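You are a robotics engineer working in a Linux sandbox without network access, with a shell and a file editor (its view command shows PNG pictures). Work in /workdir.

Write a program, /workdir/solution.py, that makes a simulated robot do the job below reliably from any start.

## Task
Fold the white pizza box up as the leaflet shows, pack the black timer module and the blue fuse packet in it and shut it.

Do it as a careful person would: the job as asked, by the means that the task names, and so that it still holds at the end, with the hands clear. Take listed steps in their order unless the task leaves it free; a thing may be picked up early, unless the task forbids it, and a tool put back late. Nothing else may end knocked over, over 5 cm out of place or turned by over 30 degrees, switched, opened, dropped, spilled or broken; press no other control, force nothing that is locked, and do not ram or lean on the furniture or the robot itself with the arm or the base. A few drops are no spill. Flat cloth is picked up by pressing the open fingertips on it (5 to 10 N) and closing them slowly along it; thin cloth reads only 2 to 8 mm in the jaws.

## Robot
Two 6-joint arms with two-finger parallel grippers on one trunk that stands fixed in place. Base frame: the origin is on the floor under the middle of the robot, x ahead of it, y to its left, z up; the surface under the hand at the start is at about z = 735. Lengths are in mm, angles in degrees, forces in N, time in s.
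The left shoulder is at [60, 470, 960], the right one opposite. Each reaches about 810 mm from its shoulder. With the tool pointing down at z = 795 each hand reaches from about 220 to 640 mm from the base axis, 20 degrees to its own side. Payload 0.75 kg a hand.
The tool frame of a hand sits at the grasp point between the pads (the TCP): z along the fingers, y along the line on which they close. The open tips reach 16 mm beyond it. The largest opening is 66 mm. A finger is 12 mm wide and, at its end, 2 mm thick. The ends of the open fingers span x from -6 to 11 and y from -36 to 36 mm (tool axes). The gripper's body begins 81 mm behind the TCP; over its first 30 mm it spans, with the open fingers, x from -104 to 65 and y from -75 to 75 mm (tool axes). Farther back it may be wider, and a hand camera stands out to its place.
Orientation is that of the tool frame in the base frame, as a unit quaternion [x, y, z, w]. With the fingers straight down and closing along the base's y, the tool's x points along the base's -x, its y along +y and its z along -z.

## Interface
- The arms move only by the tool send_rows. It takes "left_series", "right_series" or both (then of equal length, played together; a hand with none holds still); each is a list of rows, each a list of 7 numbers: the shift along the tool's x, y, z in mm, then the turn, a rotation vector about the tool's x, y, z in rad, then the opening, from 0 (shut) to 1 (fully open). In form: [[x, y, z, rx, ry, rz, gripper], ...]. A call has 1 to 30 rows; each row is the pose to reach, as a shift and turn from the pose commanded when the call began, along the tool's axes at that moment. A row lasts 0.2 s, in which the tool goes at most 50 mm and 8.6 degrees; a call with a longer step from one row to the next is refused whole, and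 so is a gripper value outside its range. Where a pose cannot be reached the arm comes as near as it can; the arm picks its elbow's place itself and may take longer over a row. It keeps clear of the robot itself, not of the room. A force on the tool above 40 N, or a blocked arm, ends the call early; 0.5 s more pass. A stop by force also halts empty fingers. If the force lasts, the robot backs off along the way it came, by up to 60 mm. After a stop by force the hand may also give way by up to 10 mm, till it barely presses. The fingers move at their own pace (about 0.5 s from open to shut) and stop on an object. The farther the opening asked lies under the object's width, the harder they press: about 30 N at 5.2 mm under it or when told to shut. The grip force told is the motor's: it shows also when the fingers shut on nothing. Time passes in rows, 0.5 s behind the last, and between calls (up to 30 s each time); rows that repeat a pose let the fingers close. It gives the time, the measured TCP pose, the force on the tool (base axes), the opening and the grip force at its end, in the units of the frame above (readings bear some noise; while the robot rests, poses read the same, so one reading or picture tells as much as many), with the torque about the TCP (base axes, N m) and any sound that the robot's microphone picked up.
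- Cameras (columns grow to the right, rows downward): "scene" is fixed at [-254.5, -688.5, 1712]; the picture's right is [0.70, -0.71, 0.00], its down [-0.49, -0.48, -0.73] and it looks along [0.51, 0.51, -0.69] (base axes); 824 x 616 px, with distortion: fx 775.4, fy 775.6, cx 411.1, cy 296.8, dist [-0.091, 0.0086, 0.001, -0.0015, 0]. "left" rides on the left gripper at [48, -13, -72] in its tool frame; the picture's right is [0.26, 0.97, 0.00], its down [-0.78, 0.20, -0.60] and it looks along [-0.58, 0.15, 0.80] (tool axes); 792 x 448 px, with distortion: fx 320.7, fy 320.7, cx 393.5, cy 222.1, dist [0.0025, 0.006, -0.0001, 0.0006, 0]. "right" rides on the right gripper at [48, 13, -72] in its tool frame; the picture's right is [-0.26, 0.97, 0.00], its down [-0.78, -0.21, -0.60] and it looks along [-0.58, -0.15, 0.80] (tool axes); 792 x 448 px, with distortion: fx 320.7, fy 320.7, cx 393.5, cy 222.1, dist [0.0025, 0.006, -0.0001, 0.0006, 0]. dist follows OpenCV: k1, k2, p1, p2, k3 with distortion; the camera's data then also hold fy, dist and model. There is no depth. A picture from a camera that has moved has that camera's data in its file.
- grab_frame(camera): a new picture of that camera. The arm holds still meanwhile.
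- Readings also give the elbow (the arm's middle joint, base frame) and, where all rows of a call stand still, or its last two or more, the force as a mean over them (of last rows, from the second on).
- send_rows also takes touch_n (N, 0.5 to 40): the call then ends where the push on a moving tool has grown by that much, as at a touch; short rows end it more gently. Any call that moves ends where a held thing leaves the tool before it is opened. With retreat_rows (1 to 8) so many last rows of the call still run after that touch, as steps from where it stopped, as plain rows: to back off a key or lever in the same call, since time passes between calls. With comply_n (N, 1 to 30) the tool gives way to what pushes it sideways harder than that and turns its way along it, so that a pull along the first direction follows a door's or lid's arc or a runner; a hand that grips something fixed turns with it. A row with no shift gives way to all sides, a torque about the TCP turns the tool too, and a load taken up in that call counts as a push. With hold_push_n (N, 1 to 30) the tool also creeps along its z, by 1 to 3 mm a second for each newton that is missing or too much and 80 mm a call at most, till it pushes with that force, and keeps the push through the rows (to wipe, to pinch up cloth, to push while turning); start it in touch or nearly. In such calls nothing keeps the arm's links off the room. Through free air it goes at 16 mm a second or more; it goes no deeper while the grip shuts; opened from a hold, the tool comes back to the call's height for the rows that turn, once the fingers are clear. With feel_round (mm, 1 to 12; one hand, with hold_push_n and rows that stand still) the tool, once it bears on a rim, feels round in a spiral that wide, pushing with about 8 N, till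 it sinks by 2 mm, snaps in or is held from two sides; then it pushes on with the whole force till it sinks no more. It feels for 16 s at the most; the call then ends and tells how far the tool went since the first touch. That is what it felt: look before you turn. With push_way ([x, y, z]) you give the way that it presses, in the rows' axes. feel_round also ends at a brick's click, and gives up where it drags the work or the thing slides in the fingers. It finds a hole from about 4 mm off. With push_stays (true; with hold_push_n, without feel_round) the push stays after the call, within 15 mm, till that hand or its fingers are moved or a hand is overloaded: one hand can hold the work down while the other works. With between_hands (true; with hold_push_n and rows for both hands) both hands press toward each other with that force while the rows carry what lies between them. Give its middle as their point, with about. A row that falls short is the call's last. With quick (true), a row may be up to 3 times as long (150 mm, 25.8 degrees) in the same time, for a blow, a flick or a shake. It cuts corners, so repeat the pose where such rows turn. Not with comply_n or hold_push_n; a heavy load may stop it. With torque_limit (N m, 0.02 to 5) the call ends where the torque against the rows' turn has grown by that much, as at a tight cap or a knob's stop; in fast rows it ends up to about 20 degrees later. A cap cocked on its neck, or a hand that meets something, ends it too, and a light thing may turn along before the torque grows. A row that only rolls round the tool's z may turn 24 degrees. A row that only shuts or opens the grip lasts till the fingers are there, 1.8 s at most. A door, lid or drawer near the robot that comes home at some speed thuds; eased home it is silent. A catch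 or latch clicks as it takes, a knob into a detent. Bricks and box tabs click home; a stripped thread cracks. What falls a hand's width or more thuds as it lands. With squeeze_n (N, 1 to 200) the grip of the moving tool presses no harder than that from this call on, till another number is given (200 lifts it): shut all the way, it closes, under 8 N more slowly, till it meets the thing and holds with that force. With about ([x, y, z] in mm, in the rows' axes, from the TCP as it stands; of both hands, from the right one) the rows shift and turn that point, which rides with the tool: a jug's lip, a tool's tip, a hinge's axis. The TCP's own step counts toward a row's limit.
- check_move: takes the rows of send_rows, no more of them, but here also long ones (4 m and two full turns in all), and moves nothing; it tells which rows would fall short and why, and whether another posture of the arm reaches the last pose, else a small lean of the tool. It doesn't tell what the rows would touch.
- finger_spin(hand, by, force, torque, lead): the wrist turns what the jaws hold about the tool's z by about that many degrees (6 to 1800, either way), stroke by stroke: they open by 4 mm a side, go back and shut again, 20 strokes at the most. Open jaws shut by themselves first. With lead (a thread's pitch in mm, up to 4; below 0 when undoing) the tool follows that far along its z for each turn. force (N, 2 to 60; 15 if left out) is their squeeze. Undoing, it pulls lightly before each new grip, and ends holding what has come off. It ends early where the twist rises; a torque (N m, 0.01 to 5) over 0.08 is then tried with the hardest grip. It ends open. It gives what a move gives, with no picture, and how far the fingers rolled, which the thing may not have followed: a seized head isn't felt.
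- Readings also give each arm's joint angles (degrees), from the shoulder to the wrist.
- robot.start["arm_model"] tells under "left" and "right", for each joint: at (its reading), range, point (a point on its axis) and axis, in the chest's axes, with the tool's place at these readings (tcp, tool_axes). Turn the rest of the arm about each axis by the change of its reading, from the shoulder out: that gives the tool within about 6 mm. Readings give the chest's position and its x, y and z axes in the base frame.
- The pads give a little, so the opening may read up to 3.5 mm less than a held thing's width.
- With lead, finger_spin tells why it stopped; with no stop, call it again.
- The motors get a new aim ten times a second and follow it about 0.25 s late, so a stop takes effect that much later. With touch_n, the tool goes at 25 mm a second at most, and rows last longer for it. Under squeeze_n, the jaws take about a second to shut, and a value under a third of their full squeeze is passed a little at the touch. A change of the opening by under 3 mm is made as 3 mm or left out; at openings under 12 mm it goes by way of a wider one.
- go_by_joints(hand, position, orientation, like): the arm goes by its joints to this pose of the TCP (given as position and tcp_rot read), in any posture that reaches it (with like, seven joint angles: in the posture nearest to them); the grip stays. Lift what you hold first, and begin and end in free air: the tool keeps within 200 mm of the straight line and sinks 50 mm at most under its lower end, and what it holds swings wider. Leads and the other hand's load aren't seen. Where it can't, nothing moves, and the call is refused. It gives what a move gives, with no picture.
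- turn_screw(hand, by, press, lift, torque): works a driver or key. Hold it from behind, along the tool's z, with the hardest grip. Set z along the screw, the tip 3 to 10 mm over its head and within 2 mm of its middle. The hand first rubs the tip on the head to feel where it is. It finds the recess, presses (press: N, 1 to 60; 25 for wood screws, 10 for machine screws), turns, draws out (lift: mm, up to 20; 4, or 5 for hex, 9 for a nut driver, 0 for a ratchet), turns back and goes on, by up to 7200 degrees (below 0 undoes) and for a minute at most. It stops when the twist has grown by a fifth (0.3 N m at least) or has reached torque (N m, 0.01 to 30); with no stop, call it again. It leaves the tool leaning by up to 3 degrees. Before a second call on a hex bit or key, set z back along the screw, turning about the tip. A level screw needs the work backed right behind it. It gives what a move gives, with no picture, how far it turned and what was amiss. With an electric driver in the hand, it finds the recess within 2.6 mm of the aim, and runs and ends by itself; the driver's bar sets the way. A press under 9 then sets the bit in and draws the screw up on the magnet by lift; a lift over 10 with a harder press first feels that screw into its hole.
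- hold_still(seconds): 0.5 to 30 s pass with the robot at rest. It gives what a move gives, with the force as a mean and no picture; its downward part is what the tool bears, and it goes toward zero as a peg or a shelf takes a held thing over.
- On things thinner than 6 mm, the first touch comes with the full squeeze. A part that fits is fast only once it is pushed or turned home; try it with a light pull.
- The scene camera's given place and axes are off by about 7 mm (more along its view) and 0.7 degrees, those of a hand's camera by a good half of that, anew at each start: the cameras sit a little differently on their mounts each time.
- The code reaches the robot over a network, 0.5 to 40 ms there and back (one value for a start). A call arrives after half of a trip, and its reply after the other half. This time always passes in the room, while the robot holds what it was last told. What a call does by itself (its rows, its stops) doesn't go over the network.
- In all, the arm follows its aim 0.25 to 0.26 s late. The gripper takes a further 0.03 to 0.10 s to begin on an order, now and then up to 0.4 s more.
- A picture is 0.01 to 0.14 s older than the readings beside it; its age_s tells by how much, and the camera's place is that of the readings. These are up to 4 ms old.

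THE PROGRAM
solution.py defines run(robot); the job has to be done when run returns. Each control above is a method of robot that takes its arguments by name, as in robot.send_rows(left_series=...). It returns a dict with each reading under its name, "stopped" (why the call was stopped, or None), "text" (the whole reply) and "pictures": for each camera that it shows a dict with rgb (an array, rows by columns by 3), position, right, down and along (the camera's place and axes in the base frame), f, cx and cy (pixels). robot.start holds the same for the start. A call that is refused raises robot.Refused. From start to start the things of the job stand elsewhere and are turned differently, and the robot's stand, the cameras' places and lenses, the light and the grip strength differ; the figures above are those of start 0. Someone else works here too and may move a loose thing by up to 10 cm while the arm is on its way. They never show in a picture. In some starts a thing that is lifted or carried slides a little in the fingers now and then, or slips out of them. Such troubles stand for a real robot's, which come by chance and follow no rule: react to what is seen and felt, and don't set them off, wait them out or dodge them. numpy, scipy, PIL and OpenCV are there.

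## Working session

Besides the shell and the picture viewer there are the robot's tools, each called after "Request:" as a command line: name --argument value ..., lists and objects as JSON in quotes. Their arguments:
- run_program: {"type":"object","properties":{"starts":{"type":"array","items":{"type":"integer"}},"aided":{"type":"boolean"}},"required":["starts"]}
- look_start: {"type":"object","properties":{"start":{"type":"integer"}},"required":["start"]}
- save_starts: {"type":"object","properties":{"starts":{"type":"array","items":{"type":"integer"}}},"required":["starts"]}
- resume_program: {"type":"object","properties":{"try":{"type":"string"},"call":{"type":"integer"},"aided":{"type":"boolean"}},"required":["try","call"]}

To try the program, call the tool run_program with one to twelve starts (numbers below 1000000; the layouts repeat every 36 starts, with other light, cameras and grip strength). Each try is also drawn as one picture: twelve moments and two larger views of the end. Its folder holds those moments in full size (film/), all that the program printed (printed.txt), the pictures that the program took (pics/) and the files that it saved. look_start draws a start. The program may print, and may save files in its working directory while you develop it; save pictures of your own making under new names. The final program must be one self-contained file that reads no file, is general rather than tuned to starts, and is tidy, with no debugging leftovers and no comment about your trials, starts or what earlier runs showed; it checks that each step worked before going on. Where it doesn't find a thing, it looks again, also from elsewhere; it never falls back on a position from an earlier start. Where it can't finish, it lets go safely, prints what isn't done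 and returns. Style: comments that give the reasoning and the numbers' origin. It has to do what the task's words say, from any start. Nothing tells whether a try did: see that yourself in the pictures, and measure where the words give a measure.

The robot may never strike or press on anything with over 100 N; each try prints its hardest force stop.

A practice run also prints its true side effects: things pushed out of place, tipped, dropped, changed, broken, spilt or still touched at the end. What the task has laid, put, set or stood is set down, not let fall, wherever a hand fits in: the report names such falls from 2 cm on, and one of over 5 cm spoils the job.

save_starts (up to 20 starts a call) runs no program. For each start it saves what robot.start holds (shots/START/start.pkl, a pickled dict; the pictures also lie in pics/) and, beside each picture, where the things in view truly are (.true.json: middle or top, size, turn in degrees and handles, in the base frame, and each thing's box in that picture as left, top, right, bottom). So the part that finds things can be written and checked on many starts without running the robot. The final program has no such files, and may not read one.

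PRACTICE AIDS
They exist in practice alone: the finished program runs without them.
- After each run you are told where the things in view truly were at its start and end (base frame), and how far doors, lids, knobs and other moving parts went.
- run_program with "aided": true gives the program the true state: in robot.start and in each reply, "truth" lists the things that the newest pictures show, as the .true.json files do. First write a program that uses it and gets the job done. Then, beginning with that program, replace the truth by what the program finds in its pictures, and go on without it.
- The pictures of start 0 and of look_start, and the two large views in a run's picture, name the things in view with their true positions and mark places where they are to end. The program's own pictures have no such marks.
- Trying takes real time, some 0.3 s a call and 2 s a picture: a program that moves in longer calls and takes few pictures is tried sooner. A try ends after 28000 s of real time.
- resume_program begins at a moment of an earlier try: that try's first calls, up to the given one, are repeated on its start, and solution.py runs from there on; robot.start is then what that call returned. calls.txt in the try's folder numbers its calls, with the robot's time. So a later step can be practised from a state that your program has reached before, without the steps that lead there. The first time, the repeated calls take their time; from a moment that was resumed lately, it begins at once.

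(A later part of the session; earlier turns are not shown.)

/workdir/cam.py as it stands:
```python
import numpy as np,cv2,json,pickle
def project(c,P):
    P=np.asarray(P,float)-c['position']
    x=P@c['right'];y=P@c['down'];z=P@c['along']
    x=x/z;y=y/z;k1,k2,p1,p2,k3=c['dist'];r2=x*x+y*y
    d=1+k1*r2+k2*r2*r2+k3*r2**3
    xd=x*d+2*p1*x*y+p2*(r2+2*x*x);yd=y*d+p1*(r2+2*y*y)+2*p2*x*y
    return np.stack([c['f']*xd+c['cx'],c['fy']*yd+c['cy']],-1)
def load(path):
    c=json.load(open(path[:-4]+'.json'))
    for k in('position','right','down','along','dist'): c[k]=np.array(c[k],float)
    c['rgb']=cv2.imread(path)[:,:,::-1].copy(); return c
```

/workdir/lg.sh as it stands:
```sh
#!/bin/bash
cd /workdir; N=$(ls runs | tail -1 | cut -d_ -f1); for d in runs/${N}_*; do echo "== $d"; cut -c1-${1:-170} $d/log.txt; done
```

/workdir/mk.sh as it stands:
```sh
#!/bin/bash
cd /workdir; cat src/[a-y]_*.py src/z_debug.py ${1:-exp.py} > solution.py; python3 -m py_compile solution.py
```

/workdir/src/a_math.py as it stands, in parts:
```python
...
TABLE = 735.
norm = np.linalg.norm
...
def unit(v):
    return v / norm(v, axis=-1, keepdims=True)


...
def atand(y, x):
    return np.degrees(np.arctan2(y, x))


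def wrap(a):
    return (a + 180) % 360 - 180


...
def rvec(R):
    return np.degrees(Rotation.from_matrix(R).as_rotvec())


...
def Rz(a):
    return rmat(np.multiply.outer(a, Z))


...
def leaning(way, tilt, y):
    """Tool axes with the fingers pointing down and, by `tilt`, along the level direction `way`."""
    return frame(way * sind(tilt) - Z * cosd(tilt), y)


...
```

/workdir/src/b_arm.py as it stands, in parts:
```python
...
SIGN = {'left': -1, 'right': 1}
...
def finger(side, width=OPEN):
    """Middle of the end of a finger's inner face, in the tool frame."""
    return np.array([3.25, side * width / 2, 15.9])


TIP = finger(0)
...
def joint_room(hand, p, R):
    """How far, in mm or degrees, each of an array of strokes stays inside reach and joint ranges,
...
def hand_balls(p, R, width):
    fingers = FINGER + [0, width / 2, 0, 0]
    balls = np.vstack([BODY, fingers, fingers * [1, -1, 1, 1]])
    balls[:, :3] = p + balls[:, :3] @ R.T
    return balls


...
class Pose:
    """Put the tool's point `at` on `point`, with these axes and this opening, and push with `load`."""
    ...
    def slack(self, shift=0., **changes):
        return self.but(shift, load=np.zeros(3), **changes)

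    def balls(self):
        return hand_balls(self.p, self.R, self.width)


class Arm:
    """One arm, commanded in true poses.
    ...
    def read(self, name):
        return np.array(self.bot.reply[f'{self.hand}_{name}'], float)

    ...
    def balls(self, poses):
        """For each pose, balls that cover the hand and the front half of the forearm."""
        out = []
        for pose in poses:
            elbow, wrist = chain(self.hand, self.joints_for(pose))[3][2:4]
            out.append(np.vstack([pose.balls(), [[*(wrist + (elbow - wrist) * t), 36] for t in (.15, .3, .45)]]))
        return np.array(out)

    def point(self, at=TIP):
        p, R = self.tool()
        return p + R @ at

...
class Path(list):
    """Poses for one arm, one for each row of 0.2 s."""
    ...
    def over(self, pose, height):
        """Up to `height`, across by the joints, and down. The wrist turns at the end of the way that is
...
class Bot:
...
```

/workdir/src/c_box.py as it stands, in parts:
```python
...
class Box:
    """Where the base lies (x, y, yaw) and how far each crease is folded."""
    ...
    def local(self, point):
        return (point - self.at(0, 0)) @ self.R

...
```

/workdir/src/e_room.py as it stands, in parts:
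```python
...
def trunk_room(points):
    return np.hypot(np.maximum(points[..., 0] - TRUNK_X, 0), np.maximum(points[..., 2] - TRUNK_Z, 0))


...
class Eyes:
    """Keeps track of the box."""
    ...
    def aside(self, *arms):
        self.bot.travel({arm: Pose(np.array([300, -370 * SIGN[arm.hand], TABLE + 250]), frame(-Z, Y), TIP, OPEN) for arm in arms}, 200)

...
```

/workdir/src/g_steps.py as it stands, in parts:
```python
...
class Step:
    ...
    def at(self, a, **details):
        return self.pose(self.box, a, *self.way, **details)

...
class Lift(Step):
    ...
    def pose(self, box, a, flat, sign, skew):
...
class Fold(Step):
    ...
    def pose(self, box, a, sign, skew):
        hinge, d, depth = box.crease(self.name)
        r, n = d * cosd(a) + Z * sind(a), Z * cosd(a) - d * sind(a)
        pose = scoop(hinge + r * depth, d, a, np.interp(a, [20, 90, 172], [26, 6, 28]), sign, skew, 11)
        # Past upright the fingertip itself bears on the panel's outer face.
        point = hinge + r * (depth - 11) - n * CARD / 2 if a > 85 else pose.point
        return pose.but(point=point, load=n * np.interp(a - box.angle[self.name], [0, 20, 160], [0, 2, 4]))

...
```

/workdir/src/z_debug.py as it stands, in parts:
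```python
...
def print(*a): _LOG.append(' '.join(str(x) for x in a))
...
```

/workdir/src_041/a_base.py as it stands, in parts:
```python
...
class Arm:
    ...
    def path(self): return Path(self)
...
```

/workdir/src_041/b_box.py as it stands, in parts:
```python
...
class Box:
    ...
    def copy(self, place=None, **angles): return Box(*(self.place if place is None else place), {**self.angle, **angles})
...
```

```bash
cd /workdir && ls runs | tail -5; ./lg.sh 200 | tail -75
```

```text
041_start33
042_start17
042_start33
043_start33
044_start33
  look 436 fr=89 to=80 in=98 fl=55 si-=89 fe-=90 be-=77 wi-=19 si+=89 fe+=90 be+=85 wi+=10 |[491.4 -45.   48.7] off [-0.1  0.8  0.2]  359/375 0.5s 
STEP fold wing+ 10 ['left', (1, 0), [((-45, 135), 30, 27, 90)]]
    glance 440 right 30/31 [ 0.6 -0.4 -0.1] off [0.6 0.3 0. ] 
    glance 442 left 59/76 [-0.7  0.1 -0.1] off [-0.1  0.3 -0. ] 
  look 449 fr=89 to=80 in=98 fl=55 si-=89 fe-=90 be-=77 wi-=19 si+=89 fe+=90 be+=85 wi+=99 |[492.4 -44.3  48.6] off [0.  0.3 0.1]  343/360 0.4s 
STEP fold wing- 4 ['right', (1, 0), [((45, 135), 210, 40, 0)]]
    glance 453 left 40/42 [ 0.5 -0.7  0.1] off [ 0.6 -0.4  0.3] 
    glance 455 right 27/32 [-1.5  2.  -0.5] off [0.3 1.1 0.3] wi+-11
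  look 462 fr=89 to=80 in=98 fl=55 si-=89 fe-=90 be-=77 wi-=95 si+=89 fe+=90 be+=85 wi+=99 |[491.3 -43.8  48.1] off [-0.3 -0.   0.1] to-4 337/351 0.4s 
-- stage 5 done, robot 1084 s, real 1221 s
goal [440. -20.  20.] 11
slide [-51.1  23.8 -28.2] 12 (((0, 165), -80, 20, 0), ((-45, 0), 45, 20, 0))
    glance 466 left 25/31 [ 0.7 -0.8 -0.1] off [ 0.5 -0.9 -0. ] to-4
    pressed [[-1.8  1.3  0.5]
 [-2.  -1.   0.3]] [-2.5, 4.4, 18.6] [-3.3, -3.1, 18.2]
    dragged [-1.1  1.   1.6 -2.2  0.5  1. ] [-1.5, -4.9, 6.7] [5.7, 1.3, 6.1]
    felt [440.8 -21.1  20. ]
  look 470 fr=89 to=80 in=98 fl=55 si-=88 fe-=90 be-=77 wi-=95 si+=89 fe+=90 be+=85 wi+=99 |[455.5 -18.7  28.4] off [ 0.2 -0.   0.1]  340/381 0.2s 
slide [-15.7  -1.3  -8.4] 12 (((0, 165), -80, 20, 0), ((-45, 0), 45, 20, 0))
    glance 474 left 26/27 [ 1.4  0.1 -0.1] off [ 1.5  0.  -0.1] 
    pressed [[-2.   3.   0.5]
 [-0.6 -0.6  0.4]] [-4.8, 5.6, 18.9] [-1.7, -1.5, 18.4]
    dragged [-4.2 -0.6  0.9  0.1 -2.1  0.3] [-4.1, -2.4, 7.2] [6.5, 1.0, 6.8]
    felt [441.9 -21.6  21.1]
  look 478 fr=89 to=80 in=98 fl=55 si-=88 fe-=90 be-=77 wi-=95 si+=89 fe+=90 be+=85 wi+=99 |[450.9 -17.8  25.2] off [-0.2  0.1 -0. ]  340/383 0.2s 
slide [-10.7  -2.3  -5.2] 12 (((0, 165), -80, 20, 0), ((-45, 0), 45, 20, 0))
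    glance 482 left 23/23 [1.8 0.6 0. ] off [ 1.6  0.6 -0. ] 
    pressed [[-1.5  2.1  0.3]
 [-0.1 -0.7  0.8]] [-3.9, 4.0, 22.3] [-1.5, -0.6, 14.5]
    dragged [-4.7 -1.3  0.5  1.3 -2.5  1.2] [-7.6, 3.9, 19.2] [7.3, 1.4, 5.4]
    felt [442.9 -20.7  21.7]
  look 486 fr=89 to=80 in=98 fl=55 si-=88 fe-=90 be-=77 wi-=95 si+=89 fe+=90 be+=85 wi+=99 |[450.6 -17.9  25. ] off [-0.2 -0.7  0.1]  343/381 0.2s 
slide [-10.4  -1.4  -5.1] 13 (((0, 165), -80, 20, 0), ((-45, 0), 45, 20, 0))
    glance 490 left 23/23 [ 0.7  0.8 -0.1] off [ 0.5  0.  -0. ] 
    pressed [[-1.3  1.9  0.8]
 [ 0.3 -1.6  0.9]] [-2.3, 1.6, 17.2] [-2.1, -3.3, 16.8]
    dragged [-5.3 -2.5  0.8  1.6 -3.5  0.2] [-4.2, -1.9, 12.0] [7.8, 1.2, 7.5]
    felt [441.7 -20.7  21.8]
  look 494 fr=89 to=80 in=98 fl=55 si-=88 fe-=90 be-=77 wi-=95 si+=89 fe+=90 be+=85 wi+=99 |[450.2 -18.3  24.8] off [ 0.3 -0.1  0.2]  350/384 0.2s 
STEP raise back 7 ['left', (1, 0), [((0, 0), 30, 27, 90)]]
    glance 499 right 21/26 [ 1.1  0.3 -0. ] off [ 1.4 -0.   0.1] 
    glance 501 left 32/51 [ 0.1 -0.4 -0. ] off [ 1.5 -0.5  0.1] 
  look 507 fr=89 to=80 in=98 ba=3 li=7 fl=55 si-=88 fe-=90 be-=78 wi-=95 si+=89 fe+=90 be+=85 wi+=99 |[450.9 -17.7  24.8] off [ 0.1 -0.2 -0. ]  259/298 1.0s 
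STEP raise back 1 ['left', (-1, 30), [((-30, 0), 30, 27, -90)]]
    glance 511 right 20/23 [ 0.1 -0.4  0.1] off [ 0.  -0.6  0.1] 
    glance 513 left 80/94 [ 1.4  0.5 -0. ] off [ 1.4 -0.1  0.1] 
Trying again: the arms would touch
  look 517 fr=89 to=80 in=98 ba=3 li=8 fl=55 si-=88 fe-=90 be-=78 wi-=95 si+=89 fe+=90 be+=85 wi+=99 |[449.5 -20.6  24.8] off [ 0.5 -0.7  0.1] to+3 259/299 1.0s 
goal [440.   0.  20.] 9
slide [-10.   21.3  -4.9] 9 (((0, 165), -45, 10, 0), ((-45, 0), 45, 20, 0))
    glance 521 left 25/30 [0.6 1.1 0.1] off [1.2 0.4 0.2] to+3
    pressed [[-0.9  1.7  0.3]
 [-0.6 -1.5  0.5]] [-0.9, 0.6, 15.4] [-1.8, -3.5, 17.4]
    dragged [-0.8  2.3  0.9  5.7 -1.2  1.2] [1.0, -6.3, 7.3] [0.7, -8.9, 13.0]
    felt [446.3   3.4  22.2]
  look 525 fr=89 to=80 in=98 ba=3 li=6 fl=55 si-=88 fe-=90 be-=78 wi-=95 si+=89 fe+=90 be+=85 wi+=99 |[444.9   0.4  21.9] off [-0.2 -0.4  0.1] to+5 345/391 0.2s 
STEP raise back 4 ['left', (1, 0), [((-30, 0), 30, 27, -90)]]
    glance 529 right 20/29 [ 0.  -0.7  0.1] off [-0.2 -1.   0.1] to+5
    glance 531 left 58/69 [ 1.9  0.5 -0.1] off [ 1.7 -0.6  0. ] to+4
  look 539 fr=89 to=80 in=98 ba=4 li=8 fl=55 si-=88 fe-=90 be-=78 wi-=95 si+=89 fe+=90 be+=85 wi+=99 |[445.6   0.9  22. ] off [-0.2 -1.  -0. ] to+4 255/313 1.0s 
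STEP raise back 2 ['left', (1, 0), [((0, 0), 30, 27, 90)]]
    glance 544 right 19/27 [1.  1.7 0.2] off [0.8 0.7 0.2] to+3
    glance 546 left 65/65 [-0.8 -0.8 -0.1] off [-0.  -0.1  0.1] to+3
  look 555 fr=89 to=80 in=98 ba=4 li=9 fl=55 si-=88 fe-=90 be-=78 wi-=95 si+=89 fe+=90 be+=85 wi+=99 |[446.2   1.8  22. ] off [-0.5 -0.7  0. ] to+5 267/317 1.0s 
Traceback (most recent call last):
  File "solution.py", line 1832, in run
    try: main(_Spy(robot))
         ~~~~^^^^^^^^^^^^^
  File "solution.py", line 1828, in main
    STATE['stage']=i;J.finish(stages[i],sum(stages[i+1:],[]));print(f"-- stage {i} done, robot {J.bot.reply['time_s']:.0f} s, real {time.time()-_T0:.0f} s")
                     ~~~~~~~~^^^^^^^^^^^^^^^^^^^^^^^^^^^^^^^^
  File "solution.py", line 1745, in finish
    raise Trouble(f'this step did not work: {step}')
<run_path>.Trouble: this step did not work: raise back
```

```bash
cd /workdir && ls runs/044*/ runs/044*/film; sed -n 495,560p runs/044*/calls.txt | cut -c1-150; cat > tmp/t9.py <<'E'
exec(open('/workdir/lib.py').read())
d=glob.glob('/workdir/runs/044*')[0];rec=pickle.load(open(d+'/rec.pkl','rb'));st=pickle.load(open(d+'/state.pkl','rb'))
class B:pass
b=B();b.reply={}
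box=Box(*st['truth'][494])
for i,(k,a,r) in enumerate(rec):
    b.reply.update(r)
    if 497<=i+1<=507:
        out=[]
        for h,c in zip(('left','right'),st['cal']):
            arm=Arm(b,h);arm.cal=c;out.append(f"{h} {box.local(arm.point(finger(1) if h=='left' else TIP))} F {np.array(b.reply[h+'_ft_force'])@box.R}")
        print(i+1,k,len(a.get('left_series',[])),len(a.get('right_series',[])),*out,r.get('stopped'),'truth' in r)
E
python3 tmp/t9.py
```

```text
runs/044_start33/:
calls.txt
film
film.png
log.txt
pics
printed.txt
rec.pkl
solution.py
state.pkl

runs/044_start33/film:
00_0s.png
01_48s.png
02_86s.png
03_136s.png
04_199s.png
05_297s.png
06_435s.png
07_609s.png
08_839s.png
09_984s.png
10_1153s.png
11_1319s.png
495 1153.2 s grab_frame
496 1153.3 s grab_frame
497 1160.7 s send_rows
498 1164.2 s send_rows
499 1164.2 s grab_frame
500 1166.0 s send_rows
501 1166.1 s grab_frame
502 1167.2 s send_rows
503 1173.4 s send_rows
504 1181.9 s hold_still
505 1185.7 s send_rows
506 1192.4 s send_rows
507 1196.8 s send_rows
508 1196.8 s grab_frame
509 1196.9 s grab_frame
510 1203.5 s send_rows
511 1203.5 s grab_frame
512 1205.3 s send_rows
513 1205.4 s grab_frame
514 1206.5 s send_rows
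515 1207.3 s send_rows
516 1209.6 s send_rows
517 1213.8 s send_rows
518 1213.9 s grab_frame
519 1213.9 s grab_frame
520 1227.5 s send_rows
521 1227.6 s grab_frame
522 1229.3 s send_rows
523 1231.1 s send_rows
524 1232.7 s send_rows
525 1237.5 s send_rows
526 1237.5 s grab_frame
527 1237.5 s grab_frame
528 1244.0 s send_rows
529 1244.0 s grab_frame
530 1245.8 s send_rows
531 1245.8 s grab_frame
532 1247.0 s send_rows
533 1247.7 s send_rows
534 1248.6 s send_rows
535 1249.3 s send_rows
536 1255.6 s send_rows
537 1264.1 s hold_still
538 1268.1 s send_rows
539 1273.3 s send_rows
540 1273.3 s grab_frame
541 1273.3 s grab_frame
542 1281.4 s send_rows
543 1284.8 s send_rows
544 1284.8 s grab_frame
545 1286.6 s send_rows
546 1286.6 s grab_frame
547 1287.8 s send_rows
548 1288.6 s send_rows
549 1289.3 s send_rows
550 1290.0 s send_rows
551 1296.0 s send_rows
552 1304.5 s hold_still
553 1308.6 s send_rows
554 1315.2 s send_rows
555 1319.2 s send_rows
556 1319.2 s grab_frame
557 1319.3 s grab_frame
497 send_rows 30 30 left [ -0.6 247.3  63. ] F [ 1.3 -0.5  0.5] right [  5.4 -17.7 166.2] F [ 0.8 -0.2  1.2] None True
498 send_rows 15 15 left [ -0.9 247.9  62.6] F [ 0.7 -0.8  0.9] right [ 2.1 -0.6 26.1] F [1.2 0.1 1.6] None True
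499 grab_frame 0 0 left [ -0.9 247.9  62.6] F [ 0.7 -0.8  0.9] right [ 2.1 -0.6 26.1] F [1.2 0.1 1.6] None True
500 send_rows 0 6 left [ -0.9 247.9  62.6] F [ 0.2 -0.8  0.6] right [ 0.8 -1.1  3.7] F [-1.  -0.8 20.2] None True
501 grab_frame 0 0 left [ -0.9 247.9  62.6] F [ 0.2 -0.8  0.6] right [ 0.8 -1.1  3.7] F [-1.  -0.8 20.2] None True
502 send_rows 3 0 left [  0.8 239.6   8.9] F [-0.7  1.9  1.5] right [ 0.8 -1.1  3.7] F [-1.2  0.3 21.4] None True
503 send_rows 28 0 left [ -1.7  34.5 166.1] F [-2.1  6.  -1.2] right [ 0.7 -0.9  3.7] F [-1.2 -1.2 21.6] None True
504 hold_still 0 0 left [ -1.4  33.7 165.2] F [-1.3  4.5 -1. ] right [ 1.1 -0.8  3.9] F [-1.5 -0.5 21. ] None True
505 send_rows 16 16 left [  0.5 204.2 170.7] F [-0.6  0.7 -2.5] right [ 3.7  0.4 65.1] F [ 0.3 -0.1 -1.5] None True
506 send_rows 30 30 left [ 10.  159.1 215.4] F [-1.5  3.5 -0.1] right [ -6.3 -25.6 259.1] F [ 0.5  0.8 -1.8] None True
507 send_rows 19 19 left [ 10.2 158.6 216. ] F [-0.7  2.4 -0.5] right [-74.2 -88.1 333.1] F [ 1.3  2.5 -1.1] None True
```

```bash
cd /workdir && cat > tmp/t10.py <<'E'
exec(open('/workdir/lib.py').read())
import ast
for run in sys.argv[1:]:
  for d in glob.glob(f'/workdir/runs/{run}*'):
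    L=open(d+'/log.txt').read().split('\n');last=None;cur=None
    def nums(s): return np.array([float(x) for x in re.findall(r'-?\d+\.?\d*',s)])
    for l in L:
        if l.startswith('slide'):
            m=re.match(r'slide (\[.*?\]) \S+ (.*)',l);cur=(nums(m[1]),ast.literal_eval(m[2]));dr=None
        if 'dragged' in l: dr=nums(l)
        if l.startswith('  look') and '|' in l:
            p=nums(l.split('|')[1].split(']')[0])
            if cur and dr is not None:
                a,b,t=Box(last),Box(p),Box(last+cur[0]);s=f'{cur[0]} '
                for k,(spot,*way) in enumerate(cur[1]):
                    want=(t.at(*spot)-a.at(*spot))[:2];got=(b.at(*spot)-a.at(*spot))[:2];u=unit(want)
                    rel=wrap(atand(want[1],want[0])-way[0])
                    s+=f'| {str(spot):11s} t{way[1]} rel{rel:5.0f} want {norm(want):4.0f} short {(want-got)@u:4.0f} side {np.cross(np.append(u,0),np.append(got,0))[2]:4.0f} tip {-dr[3*k:3*k+2]@u:3.0f} Fz {dr[8+3*k]:4.1f} Fx {dr[6+3*k:8+3*k]@u:4.1f}'
                print(s)
            cur=None;last=p
E
python3 tmp/t10.py 043 044
```

```text
[-41.5 -57.5 -76.1] | (-60, 83)   t32 rel   40 want  110 short    8 side    2 tip  -1 Fz 13.2 Fx -8.2| (65, -90)   t20 rel  114 want  183 short   42 side   43 tip  -2 Fz  9.3 Fx -4.7
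[-22.7  11.5 -18.2] | (-113, 0)   t20 rel   74 want   26 short    1 side   -1 tip  -3 Fz  7.2 Fx -5.2| (65, -90)   t10 rel  138 want   60 short   21 side   -6 tip   4 Fz 14.1 Fx -6.1
[19.9 -4.2 14.7] | (-45, 0)    t20 rel   37 want   13 short   -5 side    7 tip  -3 Fz 10.6 Fx -6.4| (65, -90)   t32 rel  -33 want   48 short    8 side    2 tip   6 Fz 14.5 Fx -8.9
[-3.8 -0.3  6.3] | (-45, 0)    t20 rel  -83 want    9 short    1 side    2 tip  -0 Fz  6.6 Fx -5.9| (65, -90)   t32 rel  -50 want    9 short    1 side   -2 tip   1 Fz  5.0 Fx -4.8
[-20.2   1.4  11.3] | (-60, 83)   t32 rel -112 want   40 short    6 side   -0 tip  -1 Fz  6.5 Fx -7.6| (65, -90)   t10 rel -131 want    6 short    1 side   -1 tip  -1 Fz  5.9 Fx -2.1
[ 2.2 -6.6  2. ] | (-55, 185)  t20 rel  -95 want    4 short    3 side    1 tip   2 Fz  8.6 Fx -3.2| (0, -15)    t20 rel -115 want    7 short    4 side    0 tip   0 Fz  7.6 Fx -5.8
[28.4 17.8 65.8] | (0, 165)    t20 rel -109 want  146 short   93 side   -7 tip  11 Fz 11.8 Fx -5.8| (-45, 0)    t20 rel  -72 want   57 short   16 side  -10 tip  -4 Fz 11.8 Fx -3.4
[-0.9 23.2 37.4] | (0, 165)    t32 rel -140 want   93 short   72 side   -5 tip  13 Fz 14.1 Fx -8.1| (-45, 0)    t20 rel  -40 want   18 short    2 side    1 tip   0 Fz 13.8 Fx -8.3
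[-11.4  11.2  24.7] | (0, 165)    t32 rel -135 want   72 short   57 side   -1 tip  16 Fz 13.3 Fx -8.9| (-45, 0)    t20 rel  -77 want    3 short    1 side   -0 tip   2 Fz 14.8 Fx -2.1
[-11.3   9.4  19.5] | (0, 165)    t32 rel -135 want   58 short   45 side   -0 tip  15 Fz 13.3 Fx -8.5| (-45, 0)    t20 rel  -87 want    1 short   -1 side   -0 tip  -0 Fz 15.4 Fx -0.3
[-9.4  7.5 15. ] | (0, 165)    t32 rel -133 want   45 short   38 side    0 tip  17 Fz 13.8 Fx -9.8| (-45, 0)    t20 rel   61 want    0 short    1 side   -1 tip   2 Fz 15.5 Fx -5.6
[-9.2  7.3 12.7] | (0, 165)    t32 rel -134 want   38 short   34 side   -0 tip  16 Fz 14.3 Fx -9.6| (-45, 0)    t20 rel   86 want    2 short    2 side   -2 tip   0 Fz 16.2 Fx -2.0
[-51.1  23.8 -28.2] | (0, 165)    t20 rel  157 want   70 short   10 side    5 tip  -1 Fz  6.7 Fx -5.1| (-45, 0)    t20 rel  101 want   76 short   18 side   -6 tip  -2 Fz  6.1 Fx -4.0
[-15.7  -1.3  -8.4] | (0, 165)    t20 rel  134 want   11 short    4 side    0 tip   3 Fz  7.2 Fx -4.4| (-45, 0)    t20 rel  121 want   19 short   13 side   -2 tip   1 Fz  6.8 Fx -6.0
[-10.7  -2.3  -5.2] | (0, 165)    t20 rel  128 want    5 short    4 side   -0 tip   4 Fz 19.2 Fx -2.2| (-45, 0)    t20 rel  128 want   12 short   12 side    0 tip   2 Fz  5.4 Fx -7.1
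[-10.4  -1.4  -5.1] | (0, 165)    t20 rel  133 want    5 short    5 side   -0 tip   5 Fz 12.0 Fx -4.0| (-45, 0)    t20 rel  124 want   12 short   12 side    0 tip   2 Fz  7.5 Fx -7.4
[-10.   21.3  -4.9] | (0, 165)    t10 rel  128 want   27 short    2 side   -0 tip  -2 Fz  7.3 Fx -6.1| (-45, 0)    t20 rel   70 want   27 short    4 side   -5 tip   3 Fz 13.0 Fx -8.4
```

```bash
cd /workdir && ./lg.sh 200 | grep -v "glance\|pressed\|dragged\|felt\|^ \[" | head -110 | cut -c1-190
```

```text
== runs/044_start33
misfit [2.4 1.2 1.2 1.1 1.6 1.3 1.7 2.4 2.2 0.6 1.9 1.4 1.4 0.9 1.1 1.4 1.1 2.  1.9 1.3] [401.8  38.1  -3.9]
  look 49  |[401.9  38.2  -3.9] off [-0.4 -0.7 -0. ]  455/455 0.2s 
goal [360. -20. -80.] 20
slide [-41.5 -57.5 -76.1] 6 (((-60, 83), -80, 32, 0), ((65, -90), 80, 20, 0))
  look 57  |[382.3 -30.9 -61.8] off [ 0.4 -0.6  0. ]  396/403 0.2s 
slide [-22.7  11.5 -18.2] 17 (((-113, 0), -10, 20, 0), ((65, -90), 10, 10, 0))
  look 65  |[371.9 -17.8 -73.8] off [ 0.5 -1.1  0.1]  366/372 0.2s 
STEP lift side- 17 ['right', (True, -1, 0), [((-110.5, 0), 330, 27, -90)]]
  look 82 si-=15 |[374.7 -19.1 -73.9] off [ 0.  -0.7  0.1]  405/405 0.5s 
STEP lift side+ 17 ['left', (False, 1, 15), [((110.5, 0), 120, 15, 0)]]
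  look 95 si-=20 si+=14 |[377.4 -15.8 -73.5] off [ 0.2 -0.9  0.1]  393/395 0.5s 
STEP fold side- 7 ['left', (1, 15), [((40, 0), 90, 40, -90)]]
  look 110 si-=81 si+=14 |[378.1 -15.8 -73.7] off [-0.  -0.3  0.1]  376/376 0.6s 
STEP fold side+ 4 ['right', (-1, 0), [((-40, 0), 330, 40, 0)]]
  look 124 si-=81 si+=82 |[378.2 -15.9 -73.7] off [ 0.7 -0.3  0.1]  355/357 0.6s 
-- stage 0 done, robot 281 s, real 301 s
STEP ear front ear+ 8 ['right', (1, 15, 135), [((-50, 130), 30, 27, 0)]]
  look 137 si-=81 si+=82 fe+=86 |[378.6 -16.9 -74.4] off [ 0.2 -1.  -0. ]  364/370 0.7s 
STEP ear front ear- 3 ['left', (1, 0, 0), [((50, 130), 120, 27, 0)]]
  look 152 si-=82 fe-=87 si+=82 fe+=86 |[379.8 -15.8 -74.4] off [ 0.4 -0.3  0.2]  369/379 0.6s 
-- stage 1 done, robot 355 s, real 394 s
STEP ear back ear- 14 ['left', (-1, 0, 0), [((50, -100), 180, 15, 90)]]
  look 164 si-=82 fe-=87 be-=85 si+=82 fe+=86 |[380.4 -14.9 -74.3] off [-0.1 -0.3  0.1]  391/400 0.7s 
STEP ear back ear+ 3 ['right', (1, 15, 90), [((-50, -100), 0, 15, -90)]]
  look 179 si-=82 fe-=87 be-=85 si+=81 fe+=86 be+=86 |[381.3 -15.5 -74.2] off [ 0.8 -0.2  0.1]  404/418 0.7s 
-- stage 2 done, robot 428 s, real 490 s
STEP tip front 12 ['left', (-1, -1, 0), [((0, -88), 120, 15, 90)]]
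  look 194 fr=18 si-=82 fe-=86 be-=85 si+=81 fe+=85 be+=86 |[379.7 -14.7 -74.7] off [ 0.4 -1.1  0. ]  373/389 0.5s 
goal [400. -20. -60.] 3
slide [19.9 -4.2 14.7] 10 (((-45, 0), -80, 20, 0), ((65, -90), 10, 32, 0))
  look 203 fr=8 si-=82 fe-=86 be-=85 si+=81 fe+=85 be+=86 |[403.8 -19.1 -66.3] off [ 0.1 -0.6  0. ]  421/432 0.2s 
slide [-3.8 -0.3  6.3] 10 (((-45, 0), -80, 20, 0), ((65, -90), 10, 32, 0))
  look 213 fr=7 si-=82 fe-=86 be-=85 si+=81 fe+=85 be+=86 |[400.7 -21.2 -61.4] off [ 0.4 -0.5  0.1] fr+3 ba+4 398/428 0.2s 
STEP roll front 1 ['right', (20, 1, 30), [((-20, 28), 0, 27, -90), (-72, 25, -1, 10)]]
  [key] 217 right hand o row 16 (row 16: the arm would meet the robot's body; short by 17.0 mm and 1.0 degrees)
Trying again: row 16 (row 16: the arm would meet the robot's body; short by 17.0 mm and 1.0 degrees)
  look 221 fr=7 si-=82 fe-=86 be-=85 si+=81 fe+=85 be+=86 |[400.7 -21.2 -61.4] off [ 0.3 -0.6  0. ] to-3 360/369 0.8s 
STEP tip front 15 ['left', (-1, 1, 0), [((0, -88), 90, 15, 90)]]
  look 238 fr=20 si-=81 fe-=86 be-=85 si+=81 fe+=85 be+=85 |[400.2 -20.8 -61.2] off [ 0.  -0.8 -0.1] to-3 358/370 0.5s 
STEP roll front 0 ['right', (20, 1, 30), [((0, 28), 0, 27, 0), (-72, 25, 1, 10)]]
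  [key] 241 right hand o row 27 (row 27: the arm would meet the robot's body; short by 14.0 mm and 1.0 degrees)
Trying again: row 27 (row 27: the arm would meet the robot's body; short by 14.0 mm and 1.0 degrees)
  look 245 fr=20 si-=81 fe-=86 be-=85 si+=81 fe+=85 be+=85 |[400.2 -20.8 -61.2] off [-0.  -0.6 -0.1] to-3 ba+3 350/368 1.0s 
goal [380. -20. -50.] 4
slide [-20.2   1.4  11.3] 9 (((-60, 83), -80, 32, 0), ((65, -90), 45, 10, 0))
  look 253 fr=8 si-=81 fe-=86 be-=85 si+=81 fe+=85 be+=85 |[382.4 -19.6 -52. ] off [ 0.6 -0.2  0.1] to-5 355/369 0.2s 
STEP roll front 0 ['right', (20, 1, 30), [((0, 28), 0, 27, 90), (-72, 25, -1, -10)]]
  [stopped] 261 stopped in row 2 (right hand): the force on the tool passed its limit at 48 N (the readings are from after the stop); the commanded pose is 
Trying again: stopped in row 2 (right hand): the force on the tool passed its limit at 48 N (the readings are from after the stop); the commanded pose is now the measured one
  look 266 fr=8 si-=81 fe-=86 be-=85 si+=81 fe+=85 be+=85 |[377.8 -14.4 -52.1] off [ 0.6 -0.5  0.1] to-4 356/375 1.1s 
STEP tip front 16 ['left', (-1, -1, -15), [((0, -88), 60, 27, 0)]]
  look 280 fr=19 si-=81 fe-=86 be-=77 si+=81 fe+=85 be+=85 |[377.7 -13.2 -52.2] off [ 0.  -0.2  0.2]  338/362 0.5s 
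goal [380. -20. -50.] 4
slide [ 2.2 -6.6  2. ] 14 (((-55, 185), -45, 20, 0), ((0, -15), 45, 20, 0))
  look 288 fr=19 si-=81 fe-=86 be-=77 si+=81 fe+=85 be+=85 |[379.  -16.2 -51.5] off [ 0.3 -0.2  0.2]  391/406 0.2s 
STEP roll front -2 ['right', (20, 1, 30), [((0, 28), 0, 27, -90), (-72, 25, 1, 0)]]
  [key] 306 heard click, click
  look 311 fr=89 to=81 in=98 si-=89 fe-=90 be-=77 si+=89 fe+=90 be+=85 |[382.8 -14.3 -51.8] off [ 0.7 -0.8  0.1] to+20 in-10 fe--4 fe+-6 372/418 1.2s BAD
-- stage 3 done, robot 727 s, real 817 s
goal [480. -40.  60.] 15
slide [ 97.2 -25.7 111.8] 10 (((-55, 185), -80, 20, 0), ((-45, 0), 45, 20, 0))
  [stopped] 317 stopped in row 30 (left hand): the force on the tool passed its limit at 55 N (the readings are from after the stop); the commanded pose is 
Trying again: stopped in row 30 (left hand): the force on the tool passed its limit at 55 N (the readings are from after the stop); the commanded pose is now the measured one
  look 321 fr=89 to=81 in=98 si-=89 fe-=90 be-=77 si+=89 fe+=90 be+=85 |[451.6 -57.1  -5.8] off [ 0.1 -0.7 -0. ]  351/385 5.1s 
slide [28.4 17.8 65.8] 13 (((0, 165), -45, 20, 0), ((-45, 0), 45, 20, 0))
  look 329 fr=89 to=81 in=98 si-=89 fe-=90 be-=77 si+=89 fe+=90 be+=85 |[480.6 -62.7  22.5] off [ 0.3 -0.5  0.1] to-4 349/367 3.8s 
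slide [-0.9 23.2 37.4] 13 (((0, 165), -10, 32, 0), ((-45, 0), 45, 20, 0))
  look 339 fr=89 to=81 in=98 si-=89 fe-=90 be-=77 si+=89 fe+=90 be+=85 |[491.8 -51.3  35.3] off [-0.3  0.   0.1] to-4 352/372 0.2s 
slide [-11.4  11.2  24.7] 13 (((0, 165), -10, 32, 0), ((-45, 0), 45, 20, 0))
  look 349 fr=89 to=81 in=98 si-=89 fe-=90 be-=77 si+=89 fe+=90 be+=85 |[491.  -49.5  40.4] off [0.4 0.  0.1] to-6 350/372 0.2s 
slide [-11.3   9.4  19.5] 13 (((0, 165), -10, 32, 0), ((-45, 0), 45, 20, 0))
  look 359 fr=89 to=81 in=98 si-=89 fe-=90 be-=77 si+=89 fe+=90 be+=85 |[489.6 -48.   44.9] off [-0.2  0.5  0.2] to-4 347/369 0.2s 
slide [-9.4  7.5 15. ] 13 (((0, 165), -10, 32, 0), ((-45, 0), 45, 20, 0))
  look 369 fr=89 to=81 in=98 si-=89 fe-=90 be-=77 si+=89 fe+=90 be+=85 |[489.1 -47.6  47.2] off [0.  0.3 0.2] to-5 348/370 0.2s 
slide [-9.2  7.3 12.7] 13 (((0, 165), -10, 32, 0), ((-45, 0), 45, 20, 0))
  look 379 fr=89 to=81 in=98 si-=89 fe-=90 be-=77 si+=89 fe+=90 be+=85 |[489.5 -45.9  48.9] off [ 0.2 -0.6  0. ] to-8 355/375 0.2s BAD
STEP tip flap 11 ['right', (-1, 1, 0), [((0, 238), 210, 15, -90)]]
  look 393 fr=89 to=81 in=98 fl=19 si-=89 fe-=90 be-=77 si+=89 fe+=90 be+=85 |[488.  -46.3  49.3] off [ 0.4 -0.5  0.1] to-4 353/368 0.4s 
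STEP fold flap 5 ['left', (1, 30), [((-40, 130), 0, 27, 0)]]
  look 408 fr=89 to=80 in=98 fl=55 si-=89 fe-=90 be-=77 si+=89 fe+=90 be+=85 |[488.5 -45.4  49.3] off [ 0.1 -0.1 -0. ] to-4 359/376 0.5s 
-- stage 4 done, robot 964 s, real 1081 s
STEP lift wing- 15 ['left', (True, 1, 0), [((-105.9, 173), 0, 15, 0)]]
  look 423 fr=89 to=80 in=98 fl=55 si-=89 fe-=90 be-=77 wi-=13 si+=89 fe+=90 be+=85 |[490.  -42.5  49.2] off [0.3 0.1 0. ]  361/378 0.4s 
STEP lift wing+ 11 ['right', (False, 1, 0), [((105.9, 161), 270, 15, 0)]]
  look 436 fr=89 to=80 in=98 fl=55 si-=89 fe-=90 be-=77 wi-=19 si+=89 fe+=90 be+=85 wi+=10 |[491.4 -45.   48.7] off [-0.1  0.8  0.2]  359/375 0.5s 
STEP fold wing+ 10 ['left', (1, 0), [((-45, 135), 30, 27, 90)]]
  look 449 fr=89 to=80 in=98 fl=55 si-=89 fe-=90 be-=77 wi-=19 si+=89 fe+=90 be+=85 wi+=99 |[492.4 -44.3  48.6] off [0.  0.3 0.1]  343/360 0.4s 
STEP fold wing- 4 ['right', (1, 0), [((45, 135), 210, 40, 0)]]
  look 462 fr=89 to=80 in=98 fl=55 si-=89 fe-=90 be-=77 wi-=95 si+=89 fe+=90 be+=85 wi+=99 |[491.3 -43.8  48.1] off [-0.3 -0.   0.1] to-4 337/351 0.4s 
-- stage 5 done, robot 1084 s, real 1221 s
goal [440. -20.  20.] 11
slide [-51.1  23.8 -28.2] 12 (((0, 165), -80, 20, 0), ((-45, 0), 45, 20, 0))
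  look 470 fr=89 to=80 in=98 fl=55 si-=88 fe-=90 be-=77 wi-=95 si+=89 fe+=90 be+=85 wi+=99 |[455.5 -18.7  28.4] off [ 0.2 -0.   0.1]  340/381 0.2s 
slide [-15.7  -1.3  -8.4] 12 (((0, 165), -80, 20, 0), ((-45, 0), 45, 20, 0))
  look 478 fr=89 to=80 in=98 fl=55 si-=88 fe-=90 be-=77 wi-=95 si+=89 fe+=90 be+=85 wi+=99 |[450.9 -17.8  25.2] off [-0.2  0.1 -0. ]  340/383 0.2s 
slide [-10.7  -2.3  -5.2] 12 (((0, 165), -80, 20, 0), ((-45, 0), 45, 20, 0))
  look 486 fr=89 to=80 in=98 fl=55 si-=88 fe-=90 be-=77 wi-=95 si+=89 fe+=90 be+=85 wi+=99 |[450.6 -17.9  25. ] off [-0.2 -0.7  0.1]  343/381 0.2s 
slide [-10.4  -1.4  -5.1] 13 (((0, 165), -80, 20, 0), ((-45, 0), 45, 20, 0))
  look 494 fr=89 to=80 in=98 fl=55 si-=88 fe-=90 be-=77 wi-=95 si+=89 fe+=90 be+=85 wi+=99 |[450.2 -18.3  24.8] off [ 0.3 -0.1  0.2]  350/384 0.2s 
STEP raise back 7 ['left', (1, 0), [((0, 0), 30, 27, 90)]]
  look 507 fr=89 to=80 in=98 ba=3 li=7 fl=55 si-=88 fe-=90 be-=78 wi-=95 si+=89 fe+=90 be+=85 wi+=99 |[450.9 -17.7  24.8] off [ 0.1 -0.2 -0. ]  259/298 1.0s 
STEP raise back 1 ['left', (-1, 30), [((-30, 0), 30, 27, -90)]]
Trying again: the arms would touch
  look 517 fr=89 to=80 in=98 ba=3 li=8 fl=55 si-=88 fe-=90 be-=78 wi-=95 si+=89 fe+=90 be+=85 wi+=99 |[449.5 -20.6  24.8] off [ 0.5 -0.7  0.1] to+3 259/299 1.0s 
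goal [440.   0.  20.] 9
slide [-10.   21.3  -4.9] 9 (((0, 165), -45, 10, 0), ((-45, 0), 45, 20, 0))
  look 525 fr=89 to=80 in=98 ba=3 li=6 fl=55 si-=88 fe-=90 be-=78 wi-=95 si+=89 fe+=90 be+=85 wi+=99 |[444.9   0.4  21.9] off [-0.2 -0.4  0.1] to+5 345/391 0.2s 
STEP raise back 4 ['left', (1, 0), [((-30, 0), 30, 27, -90)]]
  look 539 fr=89 to=80 in=98 ba=4 li=8 fl=55 si-=88 fe-=90 be-=78 wi-=95 si+=89 fe+=90 be+=85 wi+=99 |[445.6   0.9  22. ] off [-0.2 -1.  -0. ] to+4 255/313 1.0s 
```

```bash
cd /workdir
cat > tmp/probe.py <<'E'
def main(robot):
    bot=Bot(robot);E=Eyes(bot);E.aside(*bot.arms);rng=np.random.default_rng(0);out=[]
    for arm in bot.arms:
        n=0
        while n<170:
            pt=np.array([rng.uniform(190,420),rng.uniform(-250,250),TABLE+rng.choice([3,30,60,120,200])]);d=Rz(rng.uniform(-120,120))@X
            R=leaning(d,rng.uniform(0,48),np.cross(Z,d))@Rz(rng.uniform(-180,180));pose=Pose(pt,R,TIP,rng.choice([0,66.]));b=pose.balls()
            m=(trunk_room(b)-b[:,3]).min()
            if not(-25<m<45) or joint_room(arm.hand,pose.p[None],R[None])<3 or pt[1]*SIGN[arm.hand]<-200: continue
            n+=1;path=Path(arm).over(pose.slack(X*60+Z*80),200);ps=[path[len(path)//3],path[2*len(path)//3],path[-1],pose]
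            p0,R0=arm.sent
            rows=[[*(R0.T@(x.p-p0)).tolist(),*np.radians(rvec(R0.T@x.R)).tolist(),pose.width/66] for x in ps]
            try: t=robot._r.check_move(**{arm.hand+'_series':rows})['text']
            except robot.Refused as e: t='REF '+str(e)
            out.append((arm.hand,pose.p,R,pose.width,m,t))
    pickle.dump(out,open('probe.pkl','wb'))
    for o in out[:12]: print(o[0],round(o[4]),o[5][:300])
E
./mk.sh tmp/probe.py
```

```text
(no output)
```

Request:
run_program --starts '[33]' --aided true

```text
start 33: the program ran to its end; ended at 17 s after 343 calls; force stops 0; side effects: none; picture: runs/045_start33/film.png
truly, at the start (base frame, mm): white pizza box middle [401.0, 39.0, 736.0], turned -3.0 degrees; black timer module middle [427.0, -329.0, 752.0], turned -172.0 degrees; white pizza box inside top [401.0, 41.0, 738.0], turned -3.0 degrees; blue fuse packet middle [416.0, -250.0, 752.0], turned -172.0 degrees; white pizza box left side middle [288.0, 46.0, 736.0], turned to 0.0 degrees (shut 90.0, open 0.0); white pizza box left back ear middle [293.0, 128.0, 736.0], turned to 0.0 degrees (shut 90.0, open 0.0); white pizza box back wall middle [405.0, 122.0, 736.0], turned to -0.0 degrees (shut 90.0, open 0.0); white pizza box front wall middle [396.0, -44.0, 736.0], turned to -0.0 degrees (shut 90.0, open 0.0); white pizza box left front ear middle [283.0, -39.0, 736.0], turned to -0.0 degrees (shut 90.0, open 0.0); white pizza box wall top middle [394.0, -69.0, 736.0], turned to -0.0 degrees (shut 90.0, open 0.0); white pizza box inner wall middle [393.0, -93.0, 736.0], turned to 0.0 degrees (shut 90.0, open 0.0); white pizza box left lid wing middle [308.0, 209.0, 736.0], turned to 0.0 degrees (shut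 90.0, open 0.0); white pizza box lid middle [410.0, 200.0, 736.0], turned to -0.0 degrees (shut 90.0, open 0.0); white pizza box right side middle [514.0, 32.0, 736.0], turned to 0.0 degrees (shut 90.0, open 0.0); small goods board middle [421.0, -284.0, 739.0], turned -172.0 degrees; white pizza box right back ear middle [518.0, 115.0, 736.0], turned to 0.0 degrees (shut 90.0, open 0.0)
truly, at the end (base frame, mm): white pizza box middle [401.0, 39.0, 736.0], turned -3.0 degrees; black timer module middle [427.0, -329.0, 752.0], turned -172.0 degrees; white pizza box inside top [401.0, 41.0, 738.0], turned -3.0 degrees; blue fuse packet middle [416.0, -250.0, 752.0], turned -172.0 degrees; small goods board middle [421.0, -284.0, 739.0], turned -172.0 degrees; white pizza box lid flap middle [414.0, 274.0, 736.0], turned to 0.0 degrees (shut 90.0, open 0.0); white pizza box left lid wing middle [308.0, 209.0, 736.0], turned to 0.0 degrees (shut 90.0, open 0.0); white pizza box lid middle [410.0, 200.0, 736.0], turned to -0.0 degrees (shut 90.0, open 0.0); white pizza box left back ear middle [293.0, 128.0, 736.0], turned to 0.0 degrees (shut 90.0, open 0.0); white pizza box back wall middle [405.0, 122.0, 736.0], turned to -0.0 degrees (shut 90.0, open 0.0); white pizza box right lid wing middle [513.0, 197.0, 736.0], turned to 0.0 degrees (shut 90.0, open 0.0); white pizza box inner wall middle [393.0, -93.0, 736.0], turned to 0.0 degrees (shut 90.0, open 0.0); yellow towel middle [609.0, -437.0, 759.0], its own corners [[627.0, -353.0, 738.0], [683.0, -443.0, 740.0], [641.0, -587.0, 748.0], [632.0, -372.0, 775.0]], 24% lying open; white pizza box wall top middle [394.0, -69.0, 736.0], turned to -0.0 degrees (shut 90.0, open 0.0); white pizza box left side middle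 [288.0, 46.0, 736.0], turned to 0.0 degrees (shut 90.0, open 0.0); blue t-shirt middle [626.0, 517.0, 781.0], its own corners (two of the hem, then the upper outer ends) [[669.0, 615.0, 737.0], [650.0, 583.0, 736.0], [586.0, 614.0, 766.0], [600.0, 613.0, 739.0]], the middle of its top edge [605.0, 458.0, 814.0], 12% lying open
truly, parts that move: white pizza box left side turns from 90 (shut) to 0 (open) degrees: 0 at the start, 0 to 0 on the way, 0 at the end; white pizza box left back ear turns from 90 (shut) to 0 (open) degrees: 0 at the start, 0 to 0 on the way, 0 at the end; white pizza box back wall turns from 90 (shut) to 0 (open) degrees: -0 at the start, -0 to -0 on the way, -0 at the end; white pizza box front wall turns from 90 (shut) to 0 (open) degrees: -0 at the start, -0 to -0 on the way, -0 at the end; white pizza box left front ear turns from 90 (shut) to 0 (open) degrees: -0 at the start, -0 to -0 on the way, -0 at the end; white pizza box wall top turns from 90 (shut) to 0 (open) degrees: -0 at the start, -0 to -0 on the way, -0 at the end; white pizza box inner wall turns from 90 (shut) to 0 (open) degrees: 0 at the start, 0 to 0 on the way, 0 at the end; white pizza box left lid wing turns from 90 (shut) to 0 (open) degrees: 0 at the start, 0 to 0 on the way, 0 at the end
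```

```bash
cd /workdir && ./lg.sh 330 | head -20; cat > tmp/t11.py <<'E'
exec(open('/workdir/lib.py').read())
o=pickle.load(open(glob.glob('/workdir/runs/045*')[0]+'/probe.pkl','rb'))
import collections
print(collections.Counter(re.sub(r'[\d.-]+','#',x[5])[:150] for x in o).most_common(8))
E
python3 tmp/t11.py
```

```text
== runs/045_start33
left 22 every row is in reach
left -24 left hand would fall short: row 4 (row 4: the arm would meet the robot's body; short by 44.0 mm and 0.0 degrees; no clear posture reaches the last pose from here)
left -18 left hand would fall short: row 4 (row 4: the arm would meet the robot's body; short by 47.0 mm and 0.0 degrees; no clear posture reaches the last pose from here)
left 26 every row is in reach
left -16 left hand would fall short: row 2, 3, 4 (row 2: joint 6 at its end (1 is at the shoulder); short by 25.0 mm and 51.0 degrees; no clear posture reaches the last pose from here; it does with the tool turned by [-7.0, 13.0, 0.0] degrees about the base axes)
left 23 every row is in reach
left 35 every row is in reach
left 32 left hand would fall short: row 3, 4 (row 3: joint 6 at its end (1 is at the shoulder); short by 29.0 mm and 68.0 degrees; another posture of the arm reaches the last pose)
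left 37 every row is in reach
left 10 every row is in reach
left 22 every row is in reach
left -24 left hand would fall short: row 4 (row 4: the arm would meet the robot's body; short by 32.0 mm and 0.0 degrees; no clear posture reaches the last pose from here; it does with the tool turned by [-7.0, 29.0, -2.0] degrees about the base axes)
[('every row is in reach', 162), ("left hand would fall short: row # (row #: the arm would meet the robot's body; short by # mm and # degrees; no clear posture reaches the last pose fro", 65), ("right hand would fall short: row # (row #: the arm would meet the robot's body; short by # mm and # degrees; no clear posture reaches the last pose fr", 44), ('right hand would fall short: row #, #, # (row #: joint # at its end (# is at the shoulder); short by # mm and # degrees; another posture of the arm re', 19), ('left hand would fall short: row #, #, # (row #: joint # at its end (# is at the shoulder); short by # mm and # degrees; no clear posture reaches the l', 18), ('left hand would fall short: row #, #, # (row #: joint # at its end (# is at the shoulder); short by # mm and # degrees; another posture of the arm rea', 9), ('right hand would fall short: row #, #, # (row #: joint # at its end (# is at the shoulder); short by # mm and # degrees; no clear posture reaches the ', 9), ('right hand would fall short: row #, # (row #: joint # at its end (# is at the shoulder); short by # mm and # degrees; another posture of the arm reach', 5)]
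```

```bash
cd /workdir && cat > tmp/t11.py <<'E'
exec(open('/workdir/lib.py').read())
o=pickle.load(open(glob.glob('/workdir/runs/045*')[0]+'/probe.pkl','rb'))
D=[]
for h,p,R,w,m,t in o:
    if t.startswith('every'): s=0
    elif 'row 4 (row 4: the arm would meet' in t: s=float(re.search(r'short by ([\d.]+)',t)[1])
    else: continue
    D.append((h,p,R,w,m,s))
print(len(D),sum(d[5]>0 for d in D))
for lo in range(-25,45,10):
    x=[d[5] for d in D if lo<=d[4]<lo+10];print(lo,len(x),sum(s>0 for s in x),np.round(sorted(x)[::-1][:14]))
print('hit with margin>3')
for h,p,R,w,m,s in D:
    b=hand_balls(p,R,w);k=(trunk_room(b)-b[:,3]).argmin()
    if s>0 and m>3 or s==0 and m<-3: print(h,'m',round(m),'short',s,'ball',k,b[k],'w',w,'tilt',round(np.degrees(np.arccos(-R[2,2]))))
E
python3 tmp/t11.py
```

```text
271 109
-25 78 76 [67. 64. 58. 56. 55. 54. 54. 53. 53. 53. 53. 51. 50. 50.]
-15 30 21 [45. 39. 39. 35. 34. 30. 28. 25. 25. 25. 16. 15. 14. 14.]
-5 17 7 [29. 26. 25. 17. 11.  6.  4.  0.  0.  0.  0.  0.  0.  0.]
5 36 4 [20. 18. 16.  7.  0.  0.  0.  0.  0.  0.  0.  0.  0.  0.]
15 35 1 [7. 0. 0. 0. 0. 0. 0. 0. 0. 0. 0. 0. 0. 0.]
25 42 0 [0 0 0 0 0 0 0 0 0 0 0 0 0 0]
35 33 0 [0 0 0 0 0 0 0 0 0 0 0 0 0 0]
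hit with margin>3
left m -4 short 0 ball 12 [183.5  -8.7 855.8  22. ] w 66.0 tilt 44
left m 10 short 7.0 ball 19 [203.   11.2 862.7  24. ] w 0.0 tilt 15
left m -13 short 0 ball 12 [178.    8.1 847.   22. ] w 66.0 tilt 17
left m 5 short 20.0 ball 20 [200.9 -73.4 841.3  16. ] w 0.0 tilt 6
left m -20 short 0 ball 12 [172.2 -33.9 840.   22. ] w 66.0 tilt 27
left m 21 short 7.0 ball 21 [179.4 -18.  869.3  10. ] w 0.0 tilt 47
left m -10 short 0 ball 12 [191.9   8.8 829.4  22. ] w 0.0 tilt 48
left m -7 short 0 ball 0 [192.9 244.3 837.9  20. ] w 66.0 tilt 16
right m -13 short 0 ball 12 [176.3 -76.2 846.9  22. ] w 0.0 tilt 48
right m -13 short 0 ball 12 [ 178.3 -146.   847.5   22. ] w 66.0 tilt 11
right m -8 short 0 ball 12 [176.  -57.3 852.4  22. ] w 0.0 tilt 30
right m -16 short 0 ball 12 [159.3  95.8 844.1  22. ] w 0.0 tilt 36
right m -7 short 0 ball 12 [ 194.6 -154.5  801.8   22. ] w 66.0 tilt 25
right m -9 short 0 ball 12 [179.1 -20.  851.2  22. ] w 0.0 tilt 8
right m -7 short 0 ball 12 [192.6 -65.5 845.5  22. ] w 0.0 tilt 36
right m 7 short 16.0 ball 16 [210.6  63.7 836.5  24. ] w 0.0 tilt 7
right m 10 short 18.0 ball 16 [213.6 -48.  835.   24. ] w 0.0 tilt 26
```

```bash
cd /workdir && cat >> tmp/t11.py <<'E'
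print('---')
B=np.array([hand_balls(p,R,w) for h,p,R,w,m,s in D]);S=np.array([d[5] for d in D])
def pen(x):
    r=B[0,:,3].copy();r[:10]+=x[2];r[10]+=x[3];r[11]+=x[3];r[12]+=x[4];r[13:16]+=x[5];r[16:]+=x[6]
    out=np.zeros(len(B))
    ts=np.arange(0,100,1.)
    P=B[:,None,:,:3]+ts[None,:,None,None]*np.array([.6,0,.8])
    g=(np.hypot(np.maximum(P[...,0]-x[0],0),np.maximum(P[...,2]-x[1],0))-r).min(2)
    return np.clip(-g,0,1).sum(1)
f=least_squares(lambda x:np.concatenate([pen(x)-S,(x-[180,838,0,0,0,0,0])*.2]),[185,843,1,1,1,1,1],diff_step=None,x_scale=1,loss='soft_l1',f_scale=3)
print(f.x,np.percentile(np.abs(pen(f.x)-S)[(S>0)|(pen(f.x)>0)],[50,80,95,100]))
E
python3 tmp/t11.py | sed -n '/^---/,$p'
```

```text
---
[170.2 838.2   5.2   3.3 -10.8   0.    8.1] [ 6.4 14.1 23.2 32.8]
```

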